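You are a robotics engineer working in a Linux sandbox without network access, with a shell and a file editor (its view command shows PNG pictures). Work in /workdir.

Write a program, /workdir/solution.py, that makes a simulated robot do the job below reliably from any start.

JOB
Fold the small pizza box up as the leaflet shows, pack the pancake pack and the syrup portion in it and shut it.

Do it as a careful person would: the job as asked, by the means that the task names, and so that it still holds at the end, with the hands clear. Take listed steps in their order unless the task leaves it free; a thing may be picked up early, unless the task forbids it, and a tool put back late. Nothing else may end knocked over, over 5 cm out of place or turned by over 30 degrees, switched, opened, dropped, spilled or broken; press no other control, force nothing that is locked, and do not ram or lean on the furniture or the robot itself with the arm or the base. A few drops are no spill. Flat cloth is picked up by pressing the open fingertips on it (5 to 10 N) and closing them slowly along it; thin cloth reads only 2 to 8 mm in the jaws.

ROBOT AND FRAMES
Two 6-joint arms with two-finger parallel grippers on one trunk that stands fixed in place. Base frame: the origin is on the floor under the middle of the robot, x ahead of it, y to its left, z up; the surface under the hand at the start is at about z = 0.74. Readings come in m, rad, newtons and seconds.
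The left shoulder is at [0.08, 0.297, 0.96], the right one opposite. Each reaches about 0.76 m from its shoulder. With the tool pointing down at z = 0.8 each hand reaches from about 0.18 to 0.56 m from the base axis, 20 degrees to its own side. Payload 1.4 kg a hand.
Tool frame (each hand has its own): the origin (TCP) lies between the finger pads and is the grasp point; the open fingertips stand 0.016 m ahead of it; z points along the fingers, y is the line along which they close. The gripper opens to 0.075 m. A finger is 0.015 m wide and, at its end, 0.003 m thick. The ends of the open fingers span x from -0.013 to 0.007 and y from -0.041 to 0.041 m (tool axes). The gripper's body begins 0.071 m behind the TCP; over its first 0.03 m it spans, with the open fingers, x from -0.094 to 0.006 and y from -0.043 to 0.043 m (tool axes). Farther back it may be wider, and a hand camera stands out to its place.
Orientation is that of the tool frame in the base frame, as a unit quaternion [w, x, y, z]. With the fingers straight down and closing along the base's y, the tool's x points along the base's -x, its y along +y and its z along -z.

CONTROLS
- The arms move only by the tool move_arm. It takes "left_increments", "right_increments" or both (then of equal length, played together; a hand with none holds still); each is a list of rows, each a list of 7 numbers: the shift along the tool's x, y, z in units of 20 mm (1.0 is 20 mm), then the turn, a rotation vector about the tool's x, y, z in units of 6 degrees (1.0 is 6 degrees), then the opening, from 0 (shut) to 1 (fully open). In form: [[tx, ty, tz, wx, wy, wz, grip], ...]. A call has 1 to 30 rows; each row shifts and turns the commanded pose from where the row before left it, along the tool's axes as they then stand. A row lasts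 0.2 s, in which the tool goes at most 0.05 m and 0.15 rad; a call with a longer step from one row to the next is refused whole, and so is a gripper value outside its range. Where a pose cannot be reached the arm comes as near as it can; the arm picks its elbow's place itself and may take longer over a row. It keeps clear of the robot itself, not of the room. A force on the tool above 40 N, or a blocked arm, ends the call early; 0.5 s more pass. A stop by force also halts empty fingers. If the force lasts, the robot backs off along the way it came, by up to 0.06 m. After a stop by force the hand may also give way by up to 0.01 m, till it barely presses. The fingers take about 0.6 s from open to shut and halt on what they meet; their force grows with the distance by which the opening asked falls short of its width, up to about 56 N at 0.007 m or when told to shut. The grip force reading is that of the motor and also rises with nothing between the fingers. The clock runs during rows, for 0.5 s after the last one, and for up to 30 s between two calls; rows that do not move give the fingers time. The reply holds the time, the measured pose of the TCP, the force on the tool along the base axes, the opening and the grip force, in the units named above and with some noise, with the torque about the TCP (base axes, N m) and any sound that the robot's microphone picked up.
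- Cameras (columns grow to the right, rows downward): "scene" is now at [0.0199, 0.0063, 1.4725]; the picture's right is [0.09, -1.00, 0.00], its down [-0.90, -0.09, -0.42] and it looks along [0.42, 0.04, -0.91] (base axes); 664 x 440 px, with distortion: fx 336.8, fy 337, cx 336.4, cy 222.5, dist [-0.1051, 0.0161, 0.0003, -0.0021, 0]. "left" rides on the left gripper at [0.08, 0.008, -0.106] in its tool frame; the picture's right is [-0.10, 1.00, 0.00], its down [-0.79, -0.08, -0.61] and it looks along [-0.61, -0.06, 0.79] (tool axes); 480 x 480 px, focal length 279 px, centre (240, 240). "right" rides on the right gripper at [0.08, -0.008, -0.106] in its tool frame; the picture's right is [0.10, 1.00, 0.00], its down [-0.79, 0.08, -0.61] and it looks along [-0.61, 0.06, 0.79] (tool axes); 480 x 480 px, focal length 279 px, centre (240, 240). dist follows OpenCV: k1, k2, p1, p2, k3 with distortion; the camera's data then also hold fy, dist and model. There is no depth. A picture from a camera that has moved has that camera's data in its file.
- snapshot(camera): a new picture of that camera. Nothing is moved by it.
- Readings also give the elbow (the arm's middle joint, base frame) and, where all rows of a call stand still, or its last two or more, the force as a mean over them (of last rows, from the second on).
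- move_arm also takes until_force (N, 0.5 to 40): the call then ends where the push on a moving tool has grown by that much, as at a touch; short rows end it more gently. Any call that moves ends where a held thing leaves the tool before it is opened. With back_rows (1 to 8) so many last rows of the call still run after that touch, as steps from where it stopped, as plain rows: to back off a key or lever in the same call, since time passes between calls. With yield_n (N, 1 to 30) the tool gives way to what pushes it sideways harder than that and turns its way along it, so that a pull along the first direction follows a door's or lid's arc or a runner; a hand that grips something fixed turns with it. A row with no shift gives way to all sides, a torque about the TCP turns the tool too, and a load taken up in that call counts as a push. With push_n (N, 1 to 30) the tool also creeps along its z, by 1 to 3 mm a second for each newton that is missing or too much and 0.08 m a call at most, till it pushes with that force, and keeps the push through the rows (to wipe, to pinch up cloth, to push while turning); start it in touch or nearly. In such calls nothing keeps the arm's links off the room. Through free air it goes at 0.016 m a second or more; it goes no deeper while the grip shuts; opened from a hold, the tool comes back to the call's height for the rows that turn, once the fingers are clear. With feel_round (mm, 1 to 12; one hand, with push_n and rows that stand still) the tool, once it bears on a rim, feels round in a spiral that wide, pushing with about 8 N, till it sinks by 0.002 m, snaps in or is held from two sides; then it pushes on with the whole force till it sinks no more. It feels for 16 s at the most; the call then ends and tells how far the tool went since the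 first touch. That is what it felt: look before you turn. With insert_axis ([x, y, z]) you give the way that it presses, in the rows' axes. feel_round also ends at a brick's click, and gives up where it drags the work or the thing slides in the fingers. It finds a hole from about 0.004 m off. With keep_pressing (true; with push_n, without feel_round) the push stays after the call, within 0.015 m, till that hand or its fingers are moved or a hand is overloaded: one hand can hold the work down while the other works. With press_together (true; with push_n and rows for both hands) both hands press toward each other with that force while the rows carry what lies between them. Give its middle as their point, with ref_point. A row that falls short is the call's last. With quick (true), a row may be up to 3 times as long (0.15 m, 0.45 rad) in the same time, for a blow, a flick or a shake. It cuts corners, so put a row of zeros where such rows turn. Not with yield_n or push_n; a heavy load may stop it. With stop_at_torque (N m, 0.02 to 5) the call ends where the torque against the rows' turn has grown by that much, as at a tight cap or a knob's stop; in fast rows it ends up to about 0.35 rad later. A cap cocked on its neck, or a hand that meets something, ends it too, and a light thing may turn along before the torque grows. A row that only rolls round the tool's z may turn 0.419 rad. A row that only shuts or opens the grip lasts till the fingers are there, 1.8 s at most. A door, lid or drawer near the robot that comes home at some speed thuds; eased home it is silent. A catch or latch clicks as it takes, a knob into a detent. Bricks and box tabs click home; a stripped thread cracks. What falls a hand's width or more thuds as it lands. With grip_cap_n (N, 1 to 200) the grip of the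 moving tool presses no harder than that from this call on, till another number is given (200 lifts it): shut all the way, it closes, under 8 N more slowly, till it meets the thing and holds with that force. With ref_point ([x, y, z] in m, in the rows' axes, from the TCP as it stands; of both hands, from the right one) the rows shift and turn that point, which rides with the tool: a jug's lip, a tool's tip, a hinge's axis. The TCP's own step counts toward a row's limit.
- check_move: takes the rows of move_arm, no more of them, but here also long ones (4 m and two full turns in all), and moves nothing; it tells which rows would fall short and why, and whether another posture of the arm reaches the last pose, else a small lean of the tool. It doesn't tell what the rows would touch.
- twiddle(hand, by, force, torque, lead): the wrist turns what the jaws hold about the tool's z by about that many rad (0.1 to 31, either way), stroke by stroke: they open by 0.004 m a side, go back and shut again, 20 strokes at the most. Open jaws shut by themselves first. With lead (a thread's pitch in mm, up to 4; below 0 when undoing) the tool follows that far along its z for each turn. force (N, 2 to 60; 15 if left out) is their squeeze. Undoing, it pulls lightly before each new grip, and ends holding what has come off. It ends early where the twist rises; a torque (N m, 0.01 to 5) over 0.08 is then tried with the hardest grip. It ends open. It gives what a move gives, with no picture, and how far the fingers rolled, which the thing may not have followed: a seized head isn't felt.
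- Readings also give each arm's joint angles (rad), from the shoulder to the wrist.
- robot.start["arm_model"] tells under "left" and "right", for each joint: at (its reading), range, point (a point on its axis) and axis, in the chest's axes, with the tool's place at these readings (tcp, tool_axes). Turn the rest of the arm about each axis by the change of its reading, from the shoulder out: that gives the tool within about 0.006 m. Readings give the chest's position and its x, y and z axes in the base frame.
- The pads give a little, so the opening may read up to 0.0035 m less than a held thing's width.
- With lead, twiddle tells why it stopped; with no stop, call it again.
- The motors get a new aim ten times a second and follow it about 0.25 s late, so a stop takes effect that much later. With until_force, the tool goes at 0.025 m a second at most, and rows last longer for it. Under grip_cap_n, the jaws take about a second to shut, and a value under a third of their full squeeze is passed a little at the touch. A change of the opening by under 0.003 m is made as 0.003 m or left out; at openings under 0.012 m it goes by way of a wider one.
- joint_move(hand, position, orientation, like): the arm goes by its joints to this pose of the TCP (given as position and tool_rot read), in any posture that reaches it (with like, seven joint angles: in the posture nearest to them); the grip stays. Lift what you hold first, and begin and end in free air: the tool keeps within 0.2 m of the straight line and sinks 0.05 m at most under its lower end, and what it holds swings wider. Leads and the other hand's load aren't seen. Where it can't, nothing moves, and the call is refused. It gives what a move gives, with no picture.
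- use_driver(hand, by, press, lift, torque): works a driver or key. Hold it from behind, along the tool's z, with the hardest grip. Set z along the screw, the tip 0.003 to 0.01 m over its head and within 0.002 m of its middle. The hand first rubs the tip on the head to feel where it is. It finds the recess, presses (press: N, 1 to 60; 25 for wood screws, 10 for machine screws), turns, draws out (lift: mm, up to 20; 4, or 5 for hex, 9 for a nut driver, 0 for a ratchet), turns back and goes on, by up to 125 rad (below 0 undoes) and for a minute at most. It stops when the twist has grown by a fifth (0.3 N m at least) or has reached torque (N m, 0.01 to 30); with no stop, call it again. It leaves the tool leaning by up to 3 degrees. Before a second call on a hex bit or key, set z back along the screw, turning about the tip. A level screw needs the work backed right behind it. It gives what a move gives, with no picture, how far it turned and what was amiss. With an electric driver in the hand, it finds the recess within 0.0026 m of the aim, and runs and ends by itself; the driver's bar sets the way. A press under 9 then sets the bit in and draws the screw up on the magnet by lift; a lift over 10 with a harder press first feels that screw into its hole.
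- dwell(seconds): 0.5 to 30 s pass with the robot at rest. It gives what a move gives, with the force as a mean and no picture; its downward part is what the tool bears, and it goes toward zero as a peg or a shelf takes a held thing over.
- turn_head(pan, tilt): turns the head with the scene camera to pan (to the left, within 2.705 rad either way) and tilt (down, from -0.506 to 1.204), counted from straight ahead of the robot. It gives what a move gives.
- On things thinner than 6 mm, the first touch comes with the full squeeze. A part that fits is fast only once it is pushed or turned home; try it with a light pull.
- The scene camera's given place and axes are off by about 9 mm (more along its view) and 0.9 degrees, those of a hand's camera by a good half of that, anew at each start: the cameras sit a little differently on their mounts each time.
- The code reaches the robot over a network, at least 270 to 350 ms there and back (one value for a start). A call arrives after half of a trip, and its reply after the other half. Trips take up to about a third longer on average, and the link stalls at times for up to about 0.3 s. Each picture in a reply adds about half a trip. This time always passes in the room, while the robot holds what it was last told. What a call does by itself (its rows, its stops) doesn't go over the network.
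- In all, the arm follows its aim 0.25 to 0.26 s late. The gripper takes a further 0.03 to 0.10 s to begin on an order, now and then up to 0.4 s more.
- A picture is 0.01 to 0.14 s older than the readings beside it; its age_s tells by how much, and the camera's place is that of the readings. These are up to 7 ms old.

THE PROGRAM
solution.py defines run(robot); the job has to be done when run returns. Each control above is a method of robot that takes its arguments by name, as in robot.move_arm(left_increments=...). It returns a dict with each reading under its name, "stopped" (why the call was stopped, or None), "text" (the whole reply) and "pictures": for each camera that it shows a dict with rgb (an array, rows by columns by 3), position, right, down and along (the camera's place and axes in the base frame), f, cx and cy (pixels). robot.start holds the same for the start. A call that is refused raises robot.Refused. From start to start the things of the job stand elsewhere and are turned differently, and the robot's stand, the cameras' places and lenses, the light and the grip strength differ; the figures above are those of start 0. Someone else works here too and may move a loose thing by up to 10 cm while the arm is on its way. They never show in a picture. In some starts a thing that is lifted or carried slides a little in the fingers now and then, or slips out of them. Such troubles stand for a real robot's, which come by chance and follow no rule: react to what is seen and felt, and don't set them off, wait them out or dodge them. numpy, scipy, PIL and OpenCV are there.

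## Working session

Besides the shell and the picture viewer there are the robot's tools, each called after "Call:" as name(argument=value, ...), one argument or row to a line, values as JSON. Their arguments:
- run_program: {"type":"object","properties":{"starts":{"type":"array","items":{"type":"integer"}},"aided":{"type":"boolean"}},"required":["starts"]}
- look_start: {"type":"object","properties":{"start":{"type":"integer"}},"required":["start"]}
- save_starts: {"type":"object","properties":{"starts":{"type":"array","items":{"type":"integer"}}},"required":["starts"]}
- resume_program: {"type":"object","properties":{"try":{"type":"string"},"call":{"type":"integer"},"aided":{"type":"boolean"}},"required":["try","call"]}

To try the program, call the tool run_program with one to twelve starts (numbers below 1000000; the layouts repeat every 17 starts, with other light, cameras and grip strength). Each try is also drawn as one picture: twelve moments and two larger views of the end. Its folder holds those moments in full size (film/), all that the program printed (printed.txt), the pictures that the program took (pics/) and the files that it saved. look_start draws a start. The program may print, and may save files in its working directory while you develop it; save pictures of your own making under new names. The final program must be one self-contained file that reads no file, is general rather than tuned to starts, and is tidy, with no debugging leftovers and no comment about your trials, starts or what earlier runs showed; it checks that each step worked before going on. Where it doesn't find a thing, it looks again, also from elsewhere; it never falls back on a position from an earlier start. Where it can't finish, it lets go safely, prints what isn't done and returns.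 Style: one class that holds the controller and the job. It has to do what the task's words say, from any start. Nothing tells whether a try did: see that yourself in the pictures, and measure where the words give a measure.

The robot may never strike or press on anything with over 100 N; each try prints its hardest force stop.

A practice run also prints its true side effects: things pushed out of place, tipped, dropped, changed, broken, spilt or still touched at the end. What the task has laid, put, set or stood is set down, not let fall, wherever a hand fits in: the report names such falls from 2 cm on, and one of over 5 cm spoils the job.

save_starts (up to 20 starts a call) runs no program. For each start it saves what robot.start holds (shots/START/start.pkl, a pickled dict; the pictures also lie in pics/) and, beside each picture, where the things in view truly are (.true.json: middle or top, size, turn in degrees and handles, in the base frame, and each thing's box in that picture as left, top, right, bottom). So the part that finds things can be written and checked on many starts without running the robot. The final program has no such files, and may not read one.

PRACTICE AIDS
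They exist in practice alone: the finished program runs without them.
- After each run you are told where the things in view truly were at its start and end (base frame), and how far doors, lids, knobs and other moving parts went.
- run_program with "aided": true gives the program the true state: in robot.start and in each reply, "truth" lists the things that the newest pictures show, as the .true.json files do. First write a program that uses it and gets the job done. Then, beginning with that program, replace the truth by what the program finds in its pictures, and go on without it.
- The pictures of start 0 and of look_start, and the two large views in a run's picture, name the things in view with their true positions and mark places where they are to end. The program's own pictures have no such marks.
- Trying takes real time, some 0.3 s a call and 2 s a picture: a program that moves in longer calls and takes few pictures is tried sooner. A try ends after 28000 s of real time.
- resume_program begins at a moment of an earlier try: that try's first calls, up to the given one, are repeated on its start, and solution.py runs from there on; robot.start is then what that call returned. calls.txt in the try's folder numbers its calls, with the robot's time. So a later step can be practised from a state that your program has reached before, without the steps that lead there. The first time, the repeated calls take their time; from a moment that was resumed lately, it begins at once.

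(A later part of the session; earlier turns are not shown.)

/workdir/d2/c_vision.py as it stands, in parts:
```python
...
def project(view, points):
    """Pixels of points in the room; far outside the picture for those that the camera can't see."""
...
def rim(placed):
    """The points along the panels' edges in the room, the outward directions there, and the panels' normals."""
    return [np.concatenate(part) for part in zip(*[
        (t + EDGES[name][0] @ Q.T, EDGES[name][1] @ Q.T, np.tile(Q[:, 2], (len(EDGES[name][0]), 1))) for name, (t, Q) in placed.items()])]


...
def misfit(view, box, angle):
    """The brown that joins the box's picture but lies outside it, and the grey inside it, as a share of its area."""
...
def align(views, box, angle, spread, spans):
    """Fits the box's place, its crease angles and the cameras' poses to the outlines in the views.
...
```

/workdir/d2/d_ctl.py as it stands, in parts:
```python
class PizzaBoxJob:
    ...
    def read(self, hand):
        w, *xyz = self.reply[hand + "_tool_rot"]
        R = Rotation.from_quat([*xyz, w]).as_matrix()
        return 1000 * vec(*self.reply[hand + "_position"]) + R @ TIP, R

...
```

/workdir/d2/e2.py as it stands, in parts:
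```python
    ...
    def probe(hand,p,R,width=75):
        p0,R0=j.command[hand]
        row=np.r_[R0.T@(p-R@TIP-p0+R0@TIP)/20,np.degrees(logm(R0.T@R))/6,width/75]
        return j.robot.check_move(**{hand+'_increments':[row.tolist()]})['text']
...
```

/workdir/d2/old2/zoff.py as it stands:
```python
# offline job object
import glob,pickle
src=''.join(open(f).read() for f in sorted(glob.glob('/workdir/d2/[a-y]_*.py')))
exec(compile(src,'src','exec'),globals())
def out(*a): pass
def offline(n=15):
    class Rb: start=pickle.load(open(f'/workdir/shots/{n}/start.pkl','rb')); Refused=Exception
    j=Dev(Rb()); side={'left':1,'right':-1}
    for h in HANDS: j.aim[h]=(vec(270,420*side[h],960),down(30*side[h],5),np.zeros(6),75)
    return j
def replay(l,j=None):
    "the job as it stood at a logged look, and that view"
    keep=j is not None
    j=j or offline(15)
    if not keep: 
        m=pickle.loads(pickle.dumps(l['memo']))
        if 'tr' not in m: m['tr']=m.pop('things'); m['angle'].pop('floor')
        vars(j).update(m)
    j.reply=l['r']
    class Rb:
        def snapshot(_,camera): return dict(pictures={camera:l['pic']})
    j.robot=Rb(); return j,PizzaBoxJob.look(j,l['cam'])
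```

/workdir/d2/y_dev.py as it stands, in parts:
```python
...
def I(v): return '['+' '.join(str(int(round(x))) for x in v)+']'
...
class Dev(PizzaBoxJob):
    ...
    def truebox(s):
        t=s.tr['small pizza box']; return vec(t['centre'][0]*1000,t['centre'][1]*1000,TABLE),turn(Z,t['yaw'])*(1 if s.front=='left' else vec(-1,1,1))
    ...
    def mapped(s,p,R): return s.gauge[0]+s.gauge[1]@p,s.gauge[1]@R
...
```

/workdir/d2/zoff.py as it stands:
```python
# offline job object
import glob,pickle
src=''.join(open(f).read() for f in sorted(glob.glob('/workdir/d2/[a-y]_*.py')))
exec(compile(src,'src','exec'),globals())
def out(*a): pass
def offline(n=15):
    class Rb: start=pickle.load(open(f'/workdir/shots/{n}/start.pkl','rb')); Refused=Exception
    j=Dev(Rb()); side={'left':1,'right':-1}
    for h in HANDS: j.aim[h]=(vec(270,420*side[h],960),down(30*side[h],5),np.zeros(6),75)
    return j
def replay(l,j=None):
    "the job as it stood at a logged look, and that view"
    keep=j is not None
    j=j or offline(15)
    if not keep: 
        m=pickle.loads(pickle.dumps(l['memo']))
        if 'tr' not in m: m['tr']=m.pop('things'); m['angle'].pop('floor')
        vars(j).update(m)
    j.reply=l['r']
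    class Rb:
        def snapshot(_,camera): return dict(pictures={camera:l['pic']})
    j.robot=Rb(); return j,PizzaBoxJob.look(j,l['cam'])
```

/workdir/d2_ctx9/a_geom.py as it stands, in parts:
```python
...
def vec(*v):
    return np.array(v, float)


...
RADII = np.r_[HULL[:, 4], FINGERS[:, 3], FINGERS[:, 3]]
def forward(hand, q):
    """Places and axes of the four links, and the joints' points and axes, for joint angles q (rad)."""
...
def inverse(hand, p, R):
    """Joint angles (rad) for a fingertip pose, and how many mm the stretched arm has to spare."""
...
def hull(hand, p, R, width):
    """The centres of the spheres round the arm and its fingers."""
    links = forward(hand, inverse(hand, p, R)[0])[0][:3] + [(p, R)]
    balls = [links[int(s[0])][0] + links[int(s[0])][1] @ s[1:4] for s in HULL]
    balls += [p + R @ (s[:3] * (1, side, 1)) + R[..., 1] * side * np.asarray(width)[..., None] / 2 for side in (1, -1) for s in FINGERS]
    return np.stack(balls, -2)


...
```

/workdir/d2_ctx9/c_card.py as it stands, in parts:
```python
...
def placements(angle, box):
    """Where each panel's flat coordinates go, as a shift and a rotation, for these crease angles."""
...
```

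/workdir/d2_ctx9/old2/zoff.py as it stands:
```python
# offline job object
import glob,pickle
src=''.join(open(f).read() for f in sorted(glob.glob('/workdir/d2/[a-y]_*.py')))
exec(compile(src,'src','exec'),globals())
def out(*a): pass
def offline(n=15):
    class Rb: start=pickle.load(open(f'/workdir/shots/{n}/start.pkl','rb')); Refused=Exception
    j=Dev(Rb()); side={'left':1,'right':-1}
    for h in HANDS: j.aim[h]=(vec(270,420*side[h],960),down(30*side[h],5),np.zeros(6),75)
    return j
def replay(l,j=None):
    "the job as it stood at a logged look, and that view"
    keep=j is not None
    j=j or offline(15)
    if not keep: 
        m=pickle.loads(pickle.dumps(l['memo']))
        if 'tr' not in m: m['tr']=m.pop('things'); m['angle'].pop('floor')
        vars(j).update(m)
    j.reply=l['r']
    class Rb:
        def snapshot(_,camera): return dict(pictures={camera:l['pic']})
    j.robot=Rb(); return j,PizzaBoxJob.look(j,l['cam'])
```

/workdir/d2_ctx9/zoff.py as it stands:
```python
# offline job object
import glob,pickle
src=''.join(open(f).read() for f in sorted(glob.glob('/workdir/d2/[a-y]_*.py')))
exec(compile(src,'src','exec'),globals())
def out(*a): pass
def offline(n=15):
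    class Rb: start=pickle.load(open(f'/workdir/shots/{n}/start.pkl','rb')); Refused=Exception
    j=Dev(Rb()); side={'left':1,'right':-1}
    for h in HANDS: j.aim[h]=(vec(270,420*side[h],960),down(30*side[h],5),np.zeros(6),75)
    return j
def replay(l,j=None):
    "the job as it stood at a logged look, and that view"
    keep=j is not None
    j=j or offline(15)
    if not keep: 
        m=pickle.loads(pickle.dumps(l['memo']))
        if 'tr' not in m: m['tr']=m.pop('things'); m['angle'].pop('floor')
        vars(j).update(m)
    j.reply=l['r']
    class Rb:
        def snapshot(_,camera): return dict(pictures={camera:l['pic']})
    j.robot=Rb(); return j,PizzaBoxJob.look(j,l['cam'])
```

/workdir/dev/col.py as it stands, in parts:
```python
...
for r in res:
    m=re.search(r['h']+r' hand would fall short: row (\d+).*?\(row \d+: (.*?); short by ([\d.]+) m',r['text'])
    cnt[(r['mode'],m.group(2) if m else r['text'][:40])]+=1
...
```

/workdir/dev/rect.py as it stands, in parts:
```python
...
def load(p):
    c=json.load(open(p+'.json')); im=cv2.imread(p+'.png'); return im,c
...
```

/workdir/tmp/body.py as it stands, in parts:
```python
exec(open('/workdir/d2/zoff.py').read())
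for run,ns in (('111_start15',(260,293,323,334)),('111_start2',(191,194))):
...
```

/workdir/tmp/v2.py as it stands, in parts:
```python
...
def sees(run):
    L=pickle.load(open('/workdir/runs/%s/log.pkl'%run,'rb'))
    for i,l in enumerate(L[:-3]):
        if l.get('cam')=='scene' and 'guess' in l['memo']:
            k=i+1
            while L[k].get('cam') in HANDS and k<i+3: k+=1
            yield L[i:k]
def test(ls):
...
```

Call:
run_program(
  starts=[1],
  aided=true,
)

```text
start 1: the program ran to its end; ended at 624 s after 1593 calls; force stops 0; side effects: none; picture: runs/112_start1/film.png
truly, at the start (base frame, m): small pizza box middle [0.297, -0.009, 0.741], turned -164.0 degrees; pancake pack middle [0.425, 0.231, 0.751], turned 146.0 degrees; small pizza box inside top [0.297, -0.011, 0.743], turned -164.0 degrees; syrup portion middle [0.314, -0.401, 0.749], turned -133.0 degrees; small pizza box front wall middle [0.265, 0.099, 0.741], turned to -0.0 degrees (shut 90.0, open 0.0); small pizza box left front ear middle [0.368, 0.129, 0.741], turned to -0.0 degrees (shut 90.0, open 0.0); small pizza box wall top middle [0.257, 0.126, 0.741], turned to -0.0 degrees (shut 90.0, open 0.0); small pizza box left side middle [0.4, 0.021, 0.741], turned to -0.0 degrees (shut 90.0, open 0.0); small pizza box inner wall middle [0.249, 0.154, 0.741], turned to 0.0 degrees (shut 90.0, open 0.0); small pizza box back wall middle [0.328, -0.117, 0.741], turned to -0.0 degrees (shut 90.0, open 0.0); small pizza box right back ear middle [0.225, -0.146, 0.741], turned to 0.0 degrees (shut 90.0, open 0.0); small pizza box lid middle [0.358, -0.22, 0.741], turned to 0.0 degrees (shut 90.0, open 0.0); small pizza box right lid wing middle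 [0.266, -0.25, 0.741], turned to 0.0 degrees (shut 90.0, open 0.0); small pizza box right side middle [0.194, -0.039, 0.741], turned to 0.0 degrees (shut 90.0, open 0.0); small pizza box left back ear middle [0.431, -0.087, 0.741], turned to 0.0 degrees (shut 90.0, open 0.0); small pizza box left lid wing middle [0.452, -0.196, 0.741], turned to 0.0 degrees (shut 90.0, open 0.0)
truly, at the end (base frame, m): small pizza box middle [0.297, -0.009, 0.741], turned -164.0 degrees; pancake pack middle [0.425, 0.231, 0.751], turned 146.0 degrees; small pizza box inside top [0.297, -0.011, 0.743], turned -164.0 degrees; syrup portion middle [0.314, -0.401, 0.749], turned -133.0 degrees; small pizza box lid flap middle [0.386, -0.318, 0.741], turned to 0.0 degrees (shut 90.0, open 0.0); small pizza box right lid wing middle [0.266, -0.25, 0.741], turned to 0.0 degrees (shut 90.0, open 0.0); small pizza box lid middle [0.358, -0.22, 0.741], turned to 0.0 degrees (shut 90.0, open 0.0); small pizza box inner wall middle [0.249, 0.154, 0.741], turned to 0.0 degrees (shut 90.0, open 0.0); small pizza box right back ear middle [0.225, -0.146, 0.741], turned to 0.0 degrees (shut 90.0, open 0.0); small pizza box left lid wing middle [0.452, -0.196, 0.741], turned to 0.0 degrees (shut 90.0, open 0.0); small pizza box wall top middle [0.257, 0.126, 0.741], turned to -0.0 degrees (shut 90.0, open 0.0); small pizza box back wall middle [0.328, -0.117, 0.741], turned to -0.0 degrees (shut 90.0, open 0.0); small pizza box left front ear middle [0.368, 0.129, 0.741], turned to -0.0 degrees (shut 90.0, open 0.0); small pizza box front wall middle [0.265, 0.099, 0.741], turned to -0.0 degrees (shut 90.0, open 0.0); small pizza box left back ear middle [0.431, -0.087, 0.741], turned to 0.0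 degrees (shut 90.0, open 0.0)
truly, parts that move: small pizza box front wall turns from 90 (shut) to 0 (open) degrees: -0 at the start, -0 to -0 on the way, -0 at the end; small pizza box left front ear turns from 90 (shut) to 0 (open) degrees: -0 at the start, -0 to -0 on the way, -0 at the end; small pizza box wall top turns from 90 (shut) to 0 (open) degrees: -0 at the start, -0 to -0 on the way, -0 at the end; small pizza box left side turns from 90 (shut) to 0 (open) degrees: -0 at the start, -0 to -0 on the way, -0 at the end; small pizza box inner wall turns from 90 (shut) to 0 (open) degrees: 0 at the start, 0 to 0 on the way, 0 at the end; small pizza box back wall turns from 90 (shut) to 0 (open) degrees: -0 at the start, -0 to -0 on the way, -0 at the end; small pizza box right back ear turns from 90 (shut) to 0 (open) degrees: 0 at the start, 0 to 0 on the way, 0 at the end; small pizza box lid turns from 90 (shut) to 0 (open) degrees: 0 at the start, 0 to 0 on the way, 0 at the end
```

```bash
cd /workdir; cat runs/112_start1/out.txt | tail -5; cat > tmp/body2.py <<'E'
exec(open('/workdir/d2/zoff.py').read())
import re,collections
D=pickle.load(open('/workdir/runs/112_start1/probe.pkl','rb'))
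print(collections.Counter((d[0],re.sub(r'.*row 1: ([^;]*);.*',r'\1',d[4])) for d in D))
B=[d for d in D if d[0]=='body' and ('body' in d[4] or 'every' in d[4])]
b=np.array([hull('left',d[1],d[2],75.) for d in B]); bad=np.array(['body' in d[4] for d in B])
dd=(np.hypot(np.maximum(b[...,0]-152,0),np.maximum(b[...,2]-848,0))-RADII); dd[:,:3]=999
for i in np.unique(dd.argmin(1)):
    m=dd.argmin(1)==i; print('ball',i,m.sum(),'bad',np.sort(dd[m&bad,i]).round()[-8:],'ok',np.sort(dd[m&~bad,i]).round()[:5])
for k in np.flatnonzero(bad&(dd.min(1)>22)):
    i=dd[k].argmin(); print(i,I(b[k,i]),'%.0f'%dd[k,i],'tip',I(B[k][1]),'wrist',I(b[k,6]),'fore',I(b[k,3]),re.findall(r'short by ([\d.]+)',B[k][4]))
A=[d for d in D if d[0]=='arm' and ('other' in d[4] or 'every' in d[4])]
g=np.array([np.linalg.norm(hull('left',d[1],d[2],75.)[:,None]-hull('right',*d[3],75.)[None],axis=-1)-RADII-RADII[:,None] for d in A]); bad=np.array(['other' in d[4] for d in A])
m=g.min((1,2)); print('arms',[(lo,int(bad[(m>=lo)&(m<lo+5)].sum()),int(((m>=lo)&(m<lo+5)).sum())) for lo in range(-5,40,5)])
print([(*map(int,divmod(g[k].argmin(),len(RADII))),int(m[k])) for k in np.flatnonzero(bad&(m>8))])
E
python3 tmp/body2.py | cut -c1-900 | head -70
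```

```text
END robot 585 s, real 328 s, cpu 13 s, calls 1587
Counter({('arm', 'every row is in reach'): 738, ('body', 'every row is in reach'): 653, ('arm', 'the arm would meet the other arm'): 96, ('body', "the arm would meet the robot's body"): 77, ('arm', 'joint 6 at its end (1 is at the shoulder)'): 6})
ball 6 1 bad [] ok [52.]
ball 9 8 bad [] ok [15. 29. 31. 36. 46.]
ball 12 1 bad [] ok [26.]
ball 13 48 bad [25. 26. 28. 30. 31. 32. 34. 36.] ok [ 5.  6.  9. 14. 17.]
ball 16 6 bad [ 6. 11. 17.] ok [27. 33. 39.]
ball 17 1 bad [11.] ok []
ball 18 359 bad [13. 15. 19. 22. 28. 28. 29. 52.] ok [6. 6. 6. 7. 7.]
ball 21 34 bad [45.] ok [10. 19. 27. 29. 30.]
ball 22 13 bad [17.] ok [19. 29. 35. 36. 36.]
ball 23 22 bad [ 6.  8. 13. 14. 15. 17. 18. 26.] ok [16. 19. 20. 21. 26.]
ball 24 2 bad [13.] ok [32.]
ball 25 102 bad [] ok [14. 15. 15. 17. 17.]
ball 26 24 bad [ 9. 13. 17.] ok [12. 14. 17. 18. 20.]
ball 27 70 bad [14. 16. 18. 22. 22. 24. 27. 31.] ok [14. 17. 20. 21. 21.]
ball 28 39 bad [13. 16. 16. 19. 19. 21. 22. 23.] ok [ 8. 14. 18. 24. 24.]
27 [183 74 874] 24 tip [222 29 837] wrist [128 45 1077] fore [90 186 1232] ['0.01']
13 [157 33 897] 31 tip [257 -13 810] wrist [191 89 1042] fore [129 189 1219] ['0.016']
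27 [186 -78 874] 27 tip [232 -125 849] wrist [109 -89 1066] fore [88 76 1199] ['0.024']
18 [206 177 767] 29 tip [262 325 757] wrist [298 180 962] fore [248 205 1168] ['0.092']
13 [171 -37 890] 28 tip [252 11 785] wrist [229 -31 1045] fore [160 103 1196] ['0.013']
13 [177 -147 891] 32 tip [260 -164 779] wrist [237 -157 1044] fore [167 23 1134] ['0.01']
21 [193 327 880] 45 tip [214 297 893] wrist [128 344 1132] fore [-46 231 1183] ['0.078']
13 [177 -56 884] 26 tip [258 -73 770] wrist [238 -42 1032] fore [169 90 1185] ['0.024']
18 [93 305 901] 28 tip [249 285 885] wrist [86 305 1089] fore [-122 262 1107] ['0.068']
28 [186 -4 842] 22 tip [240 79 797] wrist [202 -30 1030] fore [147 97 1192] ['0.004']
18 [69 215 901] 28 tip [218 264 883] wrist [127 188 1107] fore [33 345 1217] ['0.005']
13 [174 87 891] 30 tip [273 138 806] wrist [211 97 1056] fore [134 201 1225] ['0.006']
13 [156 6 890] 24 tip [283 46 844] wrist [158 27 1061] fore [111 158 1222] ['0.01']
13 [194 29 878] 34 tip [234 -18 751] wrist [270 70 990] fore [205 141 1180] ['0.014']
18 [106 267 925] 52 tip [244 204 882] wrist [132 274 1110] fore [-59 344 1176] ['0.023']
23 [193 313 858] 26 tip [219 251 836] wrist [162 335 1070] fore [4 281 1203] ['0.045']
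27 [197 111 860] 31 tip [231 72 812] wrist [185 70 1072] fore [117 195 1230] ['0.004']
28 [174 107 875] 23 tip [276 87 843] wrist [140 135 1051] fore [86 246 1225] ['0.006']
13 [189 -95 887] 36 tip [252 -172 788] wrist [236 2 974] fore [184 89 1162] ['0.015']
13 [178 -113 882] 25 tip [264 -67 781] wrist [246 -154 1031] fore [174 22 1127] ['0.011']
arms [(-5, 22, 74), (0, 27, 93), (5, 16, 100), (10, 16, 103), (15, 10, 95), (20, 9, 99), (25, 2, 100), (30, 0, 87), (35, 0, 89)]
[(27, 8, 10), (13, 8, 14), (8, 4, 10), (18, 24, 21), (12, 28, 15), (13, 8, 14), (18, 25, 12), (7, 18, 24), (8, 23, 13), (8, 12, 15), (18, 23, 20), (6, 6, 10), (6, 18, 22), (16, 18, 16), (23, 25, 12), (9, 18, 9), (24, 27, 10), (9, 18, 10), (13, 8, 10), (8, 13, 10), (12, 12, 16), (22, 24, 18), (8, 28, 11), (6, 4, 10), (8, 23, 15), (8, 24, 19), (8, 24, 16), (8, 12, 20), (18, 23, 20), (8, 18, 24), (12, 21, 14), (8, 18, 17), (18, 21, 10), (5, 2, 28), (5, 4, 28), (8, 28, 18), (6, 12, 9), (8, 13, 8), (6, 4, 20), (18, 21, 23)]
```

```bash
cd /workdir; cat > tmp/body3.py <<'E'
exec(open('/workdir/d2/zoff.py').read())
import re
D=pickle.load(open('/workdir/runs/112_start1/probe.pkl','rb'))
B=[(d[1],d[2],d[4]) for d in D if d[0]=='body']+pickle.load(open('/workdir/runs/080_start1/probe.pkl','rb'))
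B=[d for d in B if 'body' in d[2] or 'every' in d[2]]
p=np.array([d[0] for d in B]); R=np.array([d[1] for d in B]); bad=np.array(['body' in d[2] for d in B]); short=np.array([float((re.findall(r'short by ([\d.]+)',d[2])+[0])[0]) for d in B])*1000
b=hull('left',p,R,np.full(len(p),75.))
own=(np.hypot(b[:,3:,0]-60,b[:,3:,1]-300)-RADII[3:])[:,4:].min(1)
keep=own>95; print(len(B),bad.sum(),'near own foot',(~keep).sum(),(bad&~keep).sum())
p,R,bad,short,b=p[keep],R[keep],bad[keep],short[keep],b[keep]
G=np.mgrid[-130:131:10,-70:71:10,-170:11:10].reshape(3,-1).T.astype(float)
W=p[:,None]+G@R.swapaxes(1,2)
for a,z in ((152,848),(160,848),(152,860),(145,840),(170,860),(140,860)):
    d=np.hypot(np.maximum(W[...,0]-a,0),np.maximum(W[...,2]-z,0))+np.minimum(np.maximum(W[...,0]-a,W[...,2]-z),0)
    rad=np.sort(d[~bad],0)[1]; left=bad.copy(); o=[]
    for _ in range(5):
        cover=((d<rad)&left[:,None]).sum(0)*(rad>-5); i=cover.argmax(); left&=~(d[:,i]<rad[i]); o.append('%s r%.0f:%d'%(I(G[i]),rad[i],cover[i]))
    print(a,z,bad.sum(),*o,'left',left.sum(),I(short[left]))
E
python3 tmp/body3.py
```

```text
990 142 near own foot 115 39
152 848 103 [-30 -10 -70] r63:48 [-80 -40 -80] r37:17 [-20 -30 -30] r35:11 [-30 10 -110] r73:10 [80 40 -160] r20:7 left 10 [11 4 7 7 11 4 9 5 13 3]
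160 848 103 [-30 -10 -70] r57:50 [-80 -50 -70] r21:16 [-20 -30 -20] r22:10 [-40 50 -80] r50:9 [70 20 -140] r31:7 left 11 [8 4 7 4 92 4 9 5 8 15 3]
152 860 103 [-20 -30 -70] r45:46 [-100 -70 -60] r-2:17 [-40 10 -110] r74:13 [-20 -30 -20] r29:10 [90 60 -170] r-3:7 left 10 [11 21 4 10 4 4 5 5 5 13]
145 840 103 [-30 -10 -70] r74:52 [-90 -50 -70] r31:15 [-40 50 -80] r65:9 [-20 -30 -20] r38:9 [80 20 -140] r39:7 left 11 [4 7 4 92 4 5 9 5 9 8 3]
170 860 103 [-20 -30 -60] r28:47 [-80 -40 -80] r17:18 [-30 10 -100] r54:12 [-10 -20 -20] r19:10 [70 40 -150] r10:7 left 9 [11 21 4 7 4 4 9 5 13]
140 860 103 [-20 -30 -70] r54:45 [-40 10 -110] r85:16 [-110 -70 -70] r0:12 [-20 -40 -20] r32:8 [100 60 -170] r4:7 left 15 [4 21 4 11 14 10 11 4 14 15 5 5 5 13 27]
```

```bash
cd /workdir; cat > tmp/body4.py <<'E'
exec(open('/workdir/d2/zoff.py').read())
from scipy.optimize import minimize
import re
D=pickle.load(open('/workdir/runs/112_start1/probe.pkl','rb'))
B=[(d[1],d[2],d[4]) for d in D if d[0]=='body']+pickle.load(open('/workdir/runs/080_start1/probe.pkl','rb'))
B=[d for d in B if 'body' in d[2] or 'every' in d[2]]
A=[d for d in D if d[0]=='arm' and ('other' in d[4] or 'every' in d[4])]
def links(h,p,R): return forward(h,inverse(h,p,R)[0])[0][:3]+[(p,R)]
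LB=links('left',np.array([d[0] for d in B]),np.array([d[1] for d in B])); badB=np.array(['body' in d[2] for d in B])
b=hull('left',*LB[3],np.full(len(B),75.)); keep=(np.hypot(b[:,7:,0]-60,b[:,7:,1]-300)-RADII[7:]).min(1)>95
LA=links('left',np.array([d[1] for d in A]),np.array([d[2] for d in A])); LO=links('right',np.array([d[3][0] for d in A]),np.array([d[3][1] for d in A])); badA=np.array(['other' in d[4] for d in A])
S0=np.array([(0,0,0,60,48),(0,0,0,160,48),(0,0,0,264,58),(1,32,0,54,45),(1,113,0,56,48),(1,173,0,60,42),(1,245,0,66,52),(2,34,0,10,40),(2,68,0,60,44),(2,74,0,0,40),
 (3,-46,0,-150,38),(3,-32,0,-80,52),(3,-80,38,-90,26),(3,88,0,-135,28),(3,-15,38,-30,22)],float)
def full(S): 
    m=S[S0[:,2]!=0]*(1,1,-1,1,1); return np.r_[S,m]
def place(L,S): return np.stack([L[int(s[0])][0]+L[int(s[0])][1]@s[1:4] for s in S],1)
def gaps(x):
    S=S0.copy(); S[:,1:]+=x[3:].reshape(-1,4)*np.where(np.arange(4)==1,S0[:,2:3]!=0,1); S=full(S); r=S[:,4]
    b=place(LB,S); gb=(np.hypot(np.maximum(b[...,0]-152-x[0],0),np.maximum(b[...,2]-848-x[1],0))-r)[:,3:].min(1)[keep]
    ga=(np.linalg.norm(place(LA,S)[:,:,None]-place(LO,S)[:,None],axis=-1)-r-r[:,None]).min((1,2))
    return gb,ga,S
def res(x):
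    gb,ga,_=gaps(x); g=np.r_[gb,ga]; bad=np.r_[badB[keep],badA]
    h=np.maximum(np.where(bad,g+3,3-g),0)*np.where(bad,1.5,1)
    return np.r_[h/np.sqrt(1+h/8)/3,x/8]
x=least_squares(res,np.zeros(3+4*len(S0)),diff_step=None,x_scale=5,max_nfev=40).x
gb,ga,S=gaps(x); print(I(x[:2])); print([tuple(int(round(v)) for v in s) for s in S])
for g,bad in ((gb,badB[keep]),(ga,badA)): print([(lo,int(bad[(g>=lo)&(g<lo+4)].sum()),int(((g>=lo)&(g<lo+4)).sum())) for lo in range(-16,28,4)])
E
OMP_NUM_THREADS=1 timeout 500 python3 tmp/body4.py
```

```text
[18 18]
[(0, 0, 0, 60, 48), (0, 0, 0, 160, 48), (0, 4, 0, 278, 61), (1, 32, 0, 54, 45), (1, 101, 0, 53, 48), (1, 182, 0, 67, 57), (1, 242, 0, 60, 50), (2, 34, 0, 10, 40), (2, 62, 0, 56, 46), (2, 55, 0, 8, 46), (3, -51, 0, -143, 33), (3, -25, 0, -88, 51), (3, -81, 55, -86, 9), (3, 76, 0, -140, 20), (3, -11, 27, -37, 19), (3, -81, -55, -86, 9), (3, -11, -27, -37, 19)]
[(-16, 6, 6), (-12, 17, 20), (-8, 19, 24), (-4, 24, 46), (0, 8, 49), (4, 4, 49), (8, 3, 51), (12, 0, 66), (16, 0, 61), (20, 1, 65), (24, 0, 66)]
[(-16, 9, 13), (-12, 16, 23), (-8, 8, 23), (-4, 26, 58), (0, 14, 56), (4, 6, 54), (8, 3, 62), (12, 3, 89), (16, 2, 62), (20, 1, 57), (24, 1, 63)]
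```

```bash
cd /workdir; sed -n 200,290p d2/c_vision.py; cat d2/ovl.py; ls tmp/*.py | tr '\n' ' '
```

```text
        J, gap, trust, change, scale = np.concatenate(rows), np.concatenate(gaps), np.concatenate(trust), 0 * moved, max(0.6, span / 5)
        for wide in (3, 1.5, 1, 1):
            weight = 0.25 * trust / (scale ** 2 + ((gap - J @ change) / wide) ** 2)
            information = J.T @ (J * weight[:, None])
            change = np.linalg.solve(information + np.diag(sigma ** -2), J.T @ (weight * gap) - moved / sigma ** 2)
        moved += change
        box = box[0] + vec(*change[:2], 0), expm(change[2] * Z) @ box[1]
        angle.update({c: angle[c] + np.degrees(d) for c, d in zip(CREASES, change[3:])})
        for view, d in zip(views, change[n:].reshape(-1, 7)):
            view.update(p=view["p"] + d[:3], R=expm(d[3:6]) @ view["R"])
    return box, angle, (np.abs(gap - J @ change)[trust == 1] < 1.5).sum() / max(seen, 40), information


def swivel(view, box):
    """Turns a roughly known camera till the flat blank is brown just inside its outline and grey just outside."""
    local = (box[0] + np.stack([FLAT_EDGE - 9 * FLAT_OUT, FLAT_EDGE + 9 * FLAT_OUT])[:, free_edges(9)] @ box[1].T - view["p"]) @ view["R"]
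    turns = expm(np.radians(list(itertools.product(np.arange(-13.5, 14, 1.5), np.arange(-13.5, 14, 1.5), np.arange(-9, 10, 3)))))
    inner, outer = (pick(view["brown"], project(dict(view, p=0, R=np.eye(3)), ring @ turns), 0) for ring in local)
    view["R"] = view["R"] @ turns[(inner - outer).sum(1).argmax()]


def fingertip(light, guess):
    """The pixel of a dark finger's tip."""
    u, v = np.int32(guess) - 32
    patch = cv2.resize(np.exp(light[v:v + 64, u:u + 64]), None, fx=4, fy=4, interpolation=cv2.INTER_CUBIC)
    _, labels, stats, _ = cv2.connectedComponentsWithStats(np.uint8(patch < (np.percentile(patch, 2) + np.median(patch)) / 2))
    rows, columns = np.nonzero(labels == 1 + stats[1:, cv2.CC_STAT_AREA].argmax())
    top = rows < rows.min() + 12
    return vec(u, v) + (vec(columns[top].mean(), rows[top].mean()) + 0.5) / 4 - 0.5


PITCH = 4.0
PLAN = np.mgrid[0:900:PITCH, -720:720:PITCH, TABLE:TABLE + 1][..., 0].transpose(1, 2, 0)


def match(view, image, solids, pose, reach, turns):
    """The score and the pose at which convex solids on the table cover a map best, within reach of a pose."""
    plan, best = pick(image, project(view, PLAN), 0), (-9, pose)
    allowed = np.linalg.norm(PLAN - pose[0], axis=-1) < reach
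    for axes in turn(Z, turns) @ pose[1]:
        rays = [pose[0] + solid @ axes.T - view["p"] for solid in solids]
        shadows = [(view["p"] - pose[0] + ray * (TABLE - view["p"][2]) / np.minimum(ray[:, 2:], -60))[:, 1::-1] / PITCH for ray in rays]
        half = min(200, int(max(np.abs(part).max() for part in shadows)) + 6)
        shape = np.zeros((2 * half + 1,) * 2, np.uint8)
        for part in shadows:
            cv2.fillConvexPoly(shape, cv2.convexHull(np.int32(8 * (part + half) + 0.5)), 1, shift=3)
        rim = cv2.dilate(shape, np.ones((7, 7))) - shape
        score = np.where(allowed, cv2.filter2D(plan, -1, np.float32(shape / shape.sum() - rim / rim.sum()) / 2, borderType=cv2.BORDER_CONSTANT), -9)
        if score.max() > best[0]:
            best = score.max(), (PLAN.reshape(-1, 3)[score.argmax()], axes)
    return best


def find_edge(view):
    """A point of the table's near edge and the direction from there across the table."""
    reach, heading = (a.ravel() for a in np.meshgrid(np.arange(130, 420, 4.0), np.arange(-30, 30.1, 1)))
    axes = turn(Z, heading)
    light = np.where(view["hidden"], np.nan, view["light"])
    line = lambda ahead: pick(light, project(view, (reach[:, None] * X + TABLE * Z + ahead * axes[..., 0])[:, None]
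                                             + np.linspace(-360, 360, 40)[:, None] * axes[:, None, :, 1]))
    best = np.nan_to_num(np.clip(line(7) - line(-7), -0.5, 0.5)).sum(1).argmax()
    return vec(reach[best], 0, TABLE), axes[best, :, 0]


def find_leaflet(view):
    """The middle, the axes and the half sizes of the leaflet, a light sheet with brown drawings that leans back."""
    half, length, lean = 210, 297, turn(Y, 27)
    light = np.where(view["hidden"] | (view["brown"] > 0.5), np.nan, view["light"])
    rim = [(y * Y, lean @ Z, -X) for y in np.linspace(-half, half, 16)[1:-1]]
    rim += [(side * half * Y + s * lean @ Z, -side * Y, side * Y) for side in (1, -1) for s in np.linspace(10, 200, 8)]
    inner, outer = np.array([(p + 7 * a, p + 7 * b) for p, a, b in rim]).swapaxes(0, 1)
    face = np.array([y * Y + s * lean @ Z for y in np.linspace(-170, 170, 6) for s in (45, 125, 200)])
    drawings = cv2.blur(np.float32(view["brown"] > 0), (25, 25))
    best = vec(660, 50, 0)
    for reach, gap in ((vec(240, 300, 36), vec(8, 15, 3)), (vec(10, 20, 4), vec(2, 4, 1))):
        poses = best + np.array(list(itertools.product(*[np.arange(-r, r + 0.1, g) for r, g in zip(reach, gap)])))
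        axes = turn(Z, poses[:, 2])
        at = lambda image, points: pick(image, project(view, (poses * (1, 1, 0) + TABLE * Z)[:, None] + points @ axes.swapaxes(1, 2)))
        score = np.nan_to_num(np.clip(at(light, inner) - at(light, outer), -0.2, 0.2)).mean(1) / 0.2
        score += np.nan_to_num(np.minimum(at(drawings, face), 0.1)).mean(1) * 5
        best = poses[score.argmax()]
    axes = turn(Z, best[2]) @ lean
    return vec(*best[:2], TABLE) + axes @ vec(15, 0, length / 2), axes, vec(15, half, length / 2)


# The things to pack: their sizes, and points on their skins.
SIZES = {"pancake pack": vec(115, 52, 22), "syrup portion": vec(48, 48, 18)}
SKINS = {"pancake pack": (CUBE + Z) * (56, 25, 10),
         "syrup portion": np.concatenate([turn(Z, np.arange(0, 360, 30)) @ point for point in (vec(24, 0, 18), vec(20, 0, 0))])}
# Their places in the box, and the headings of the hand that sets them there.
BERTHS = {"pancake pack": (vec(-28, 6, 0), (90, -90)), "syrup portion": (vec(38, 6, 0), (180, 0))}
import pickle,sys
exec(open('d2/a_geom.py').read())
A=np.array
def proj(cam,X):
    z=np.maximum(X[...,2],1e-3); x=X[...,0]/z; y=X[...,1]/z
    k1,k2,p1,p2,k3=cam['dist']; r=np.minimum(x*x+y*y,2.5); d=1+r*(k1+r*(k2+r*k3))
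    return np.stack([cam['f']*x*d+cam['cx']-.5,cam['fy']*y*d+cam['cy']-.5],-1),cam['f']*d/z
ims=[]
for st in (0,5,6,3):
    s=pickle.load(open(f'shots/{st}/start.pkl','rb')); cam=s['pictures']['scene']; S=3
    im=cv2.resize(np.clip(cam['rgb'][...,::-1]/255.,0,1)**.6*255,None,fx=S,fy=S,interpolation=cv2.INTER_CUBIC).clip(0,255).astype(np.uint8)
    for h in FOOT:
        w=s[h+'_tool_rot']; R=Rotation.from_quat([*w[1:],w[0]]).as_matrix(); p=A(s[h+'_position'])*1000+R@TIP
        q,m=inverse(h,p,R); print(q.round(3),s[h+'_joint angles'],np.abs(forward(h,q)[0][3][0]-p).max())
        C=(hull(h,q)-A(cam['position'])*1000)@A([cam['right'],cam['down'],cam['along']]).T; uv,k=proj(cam,C)
        for a,b in zip(uv,k*HULL[:,4]): cv2.circle(im,tuple((a*S+1).astype(int)),int(b*S),(0,255,0),1,cv2.LINE_AA)
    ims.append(im)
cv2.imwrite('tmp/a.png',np.vstack([np.hstack([ims[0][:750,:900],ims[1][100:850,650:1550]]),np.hstack([ims[2][100:850,400:1300],ims[3][200:950,1092:]])]))
tmp/body.py tmp/body2.py tmp/body3.py tmp/body4.py tmp/f1.py tmp/f2.py tmp/f3.py tmp/f4.py tmp/f5.py tmp/f6.py tmp/n1.py tmp/p1.py tmp/p1b.py tmp/p2.py tmp/p3.py tmp/p4.py tmp/t1.py tmp/t2.py tmp/t3.py tmp/v1.py tmp/v2.py tmp/v3.py tmp/v4.py tmp/v5.py tmp/v6.py tmp/v7.py tmp/v8.py tmp/v9.py tmp/w1.py 
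```

```bash
cd /workdir; cat > tmp/ov.py <<'E'
# overlay: python3 tmp/ov.py run:n ... ; red = fit, green = truth
import sys; args=sys.argv[1:]; sys.argv=sys.argv[:1]
exec(open('/workdir/tmp/v2.py').read().split("if __name__")[0])
rows=[]
for a in args:
    run,n=a.split(':'); ls=min(sees(run),key=lambda ls:abs(ls[-1]['n']-int(n)))
    j,views,r=test(ls); t=offline(15); vars(t).update(ls[-1]['memo']); tb=t.mapped(*t.truebox()); tiles=[]
    print(a,'q%.2f'%r['sh'],{k:int(v) for k,v in r['e'].items() if abs(v)>5},'misfit',['%.2f'%misfit(v,j.box,j.angle) for v in views],'true',['%.2f'%misfit(v,tb,r['A']) for v in views],'share true %.2f'%align([dict(v) for v in views],tb,r['A'],dict(box=(2,.5),scene=(0.7, 0.07), left=(1.5, 0.4), right=(1.5, 0.4)),(3,2))[2])
    for v in views:
        im=(np.clip(v['rgb'][...,::-1]/255.,0,1)**.7*255).astype(np.uint8); im[v['hidden']>0]//=2
        S=2 if v['name']=='scene' else 1; im=cv2.resize(im,None,fx=S,fy=S)
        for box,ang,col in ((tb,r['A'],(0,255,0)),(j.box,j.angle,(0,0,255))):
            for p in project(v,rim(placements(ang,box))[0])[::1+(S==2)]: 
                if abs(p).max()<3000: cv2.circle(im,tuple(np.int32(p*S+S/2)),1,col,-1)
        if S==2:
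            c=np.int32(2*project(v,tb[0]+tb[1]@vec(0,60,40))); c=np.clip(c,240,(1328-240,880-240)); im=im[c[1]-240:c[1]+240,c[0]-240:c[0]+240]
        tiles.append(im)
    rows.append(np.hstack(tiles+[np.zeros_like(tiles[0])]*(3-len(tiles))))
cv2.imwrite('/workdir/tmp/a.png',np.vstack(rows))
E
OMP_NUM_THREADS=1 python3 tmp/ov.py 111_start3:509 111_start15:311 111_start15:85
```

```text
111_start3:509 q0.20 {'LID': 14} misfit ['0.03', '0.04', '0.46'] true ['0.00', '0.00', '0.00'] share true 0.96
111_start15:311 q0.54 {} misfit ['0.00', '0.13'] true ['0.00', '0.13'] share true 0.69
111_start15:85 q0.73 {} misfit ['0.08', '0.00'] true ['0.08', '0.00'] share true 0.82
```

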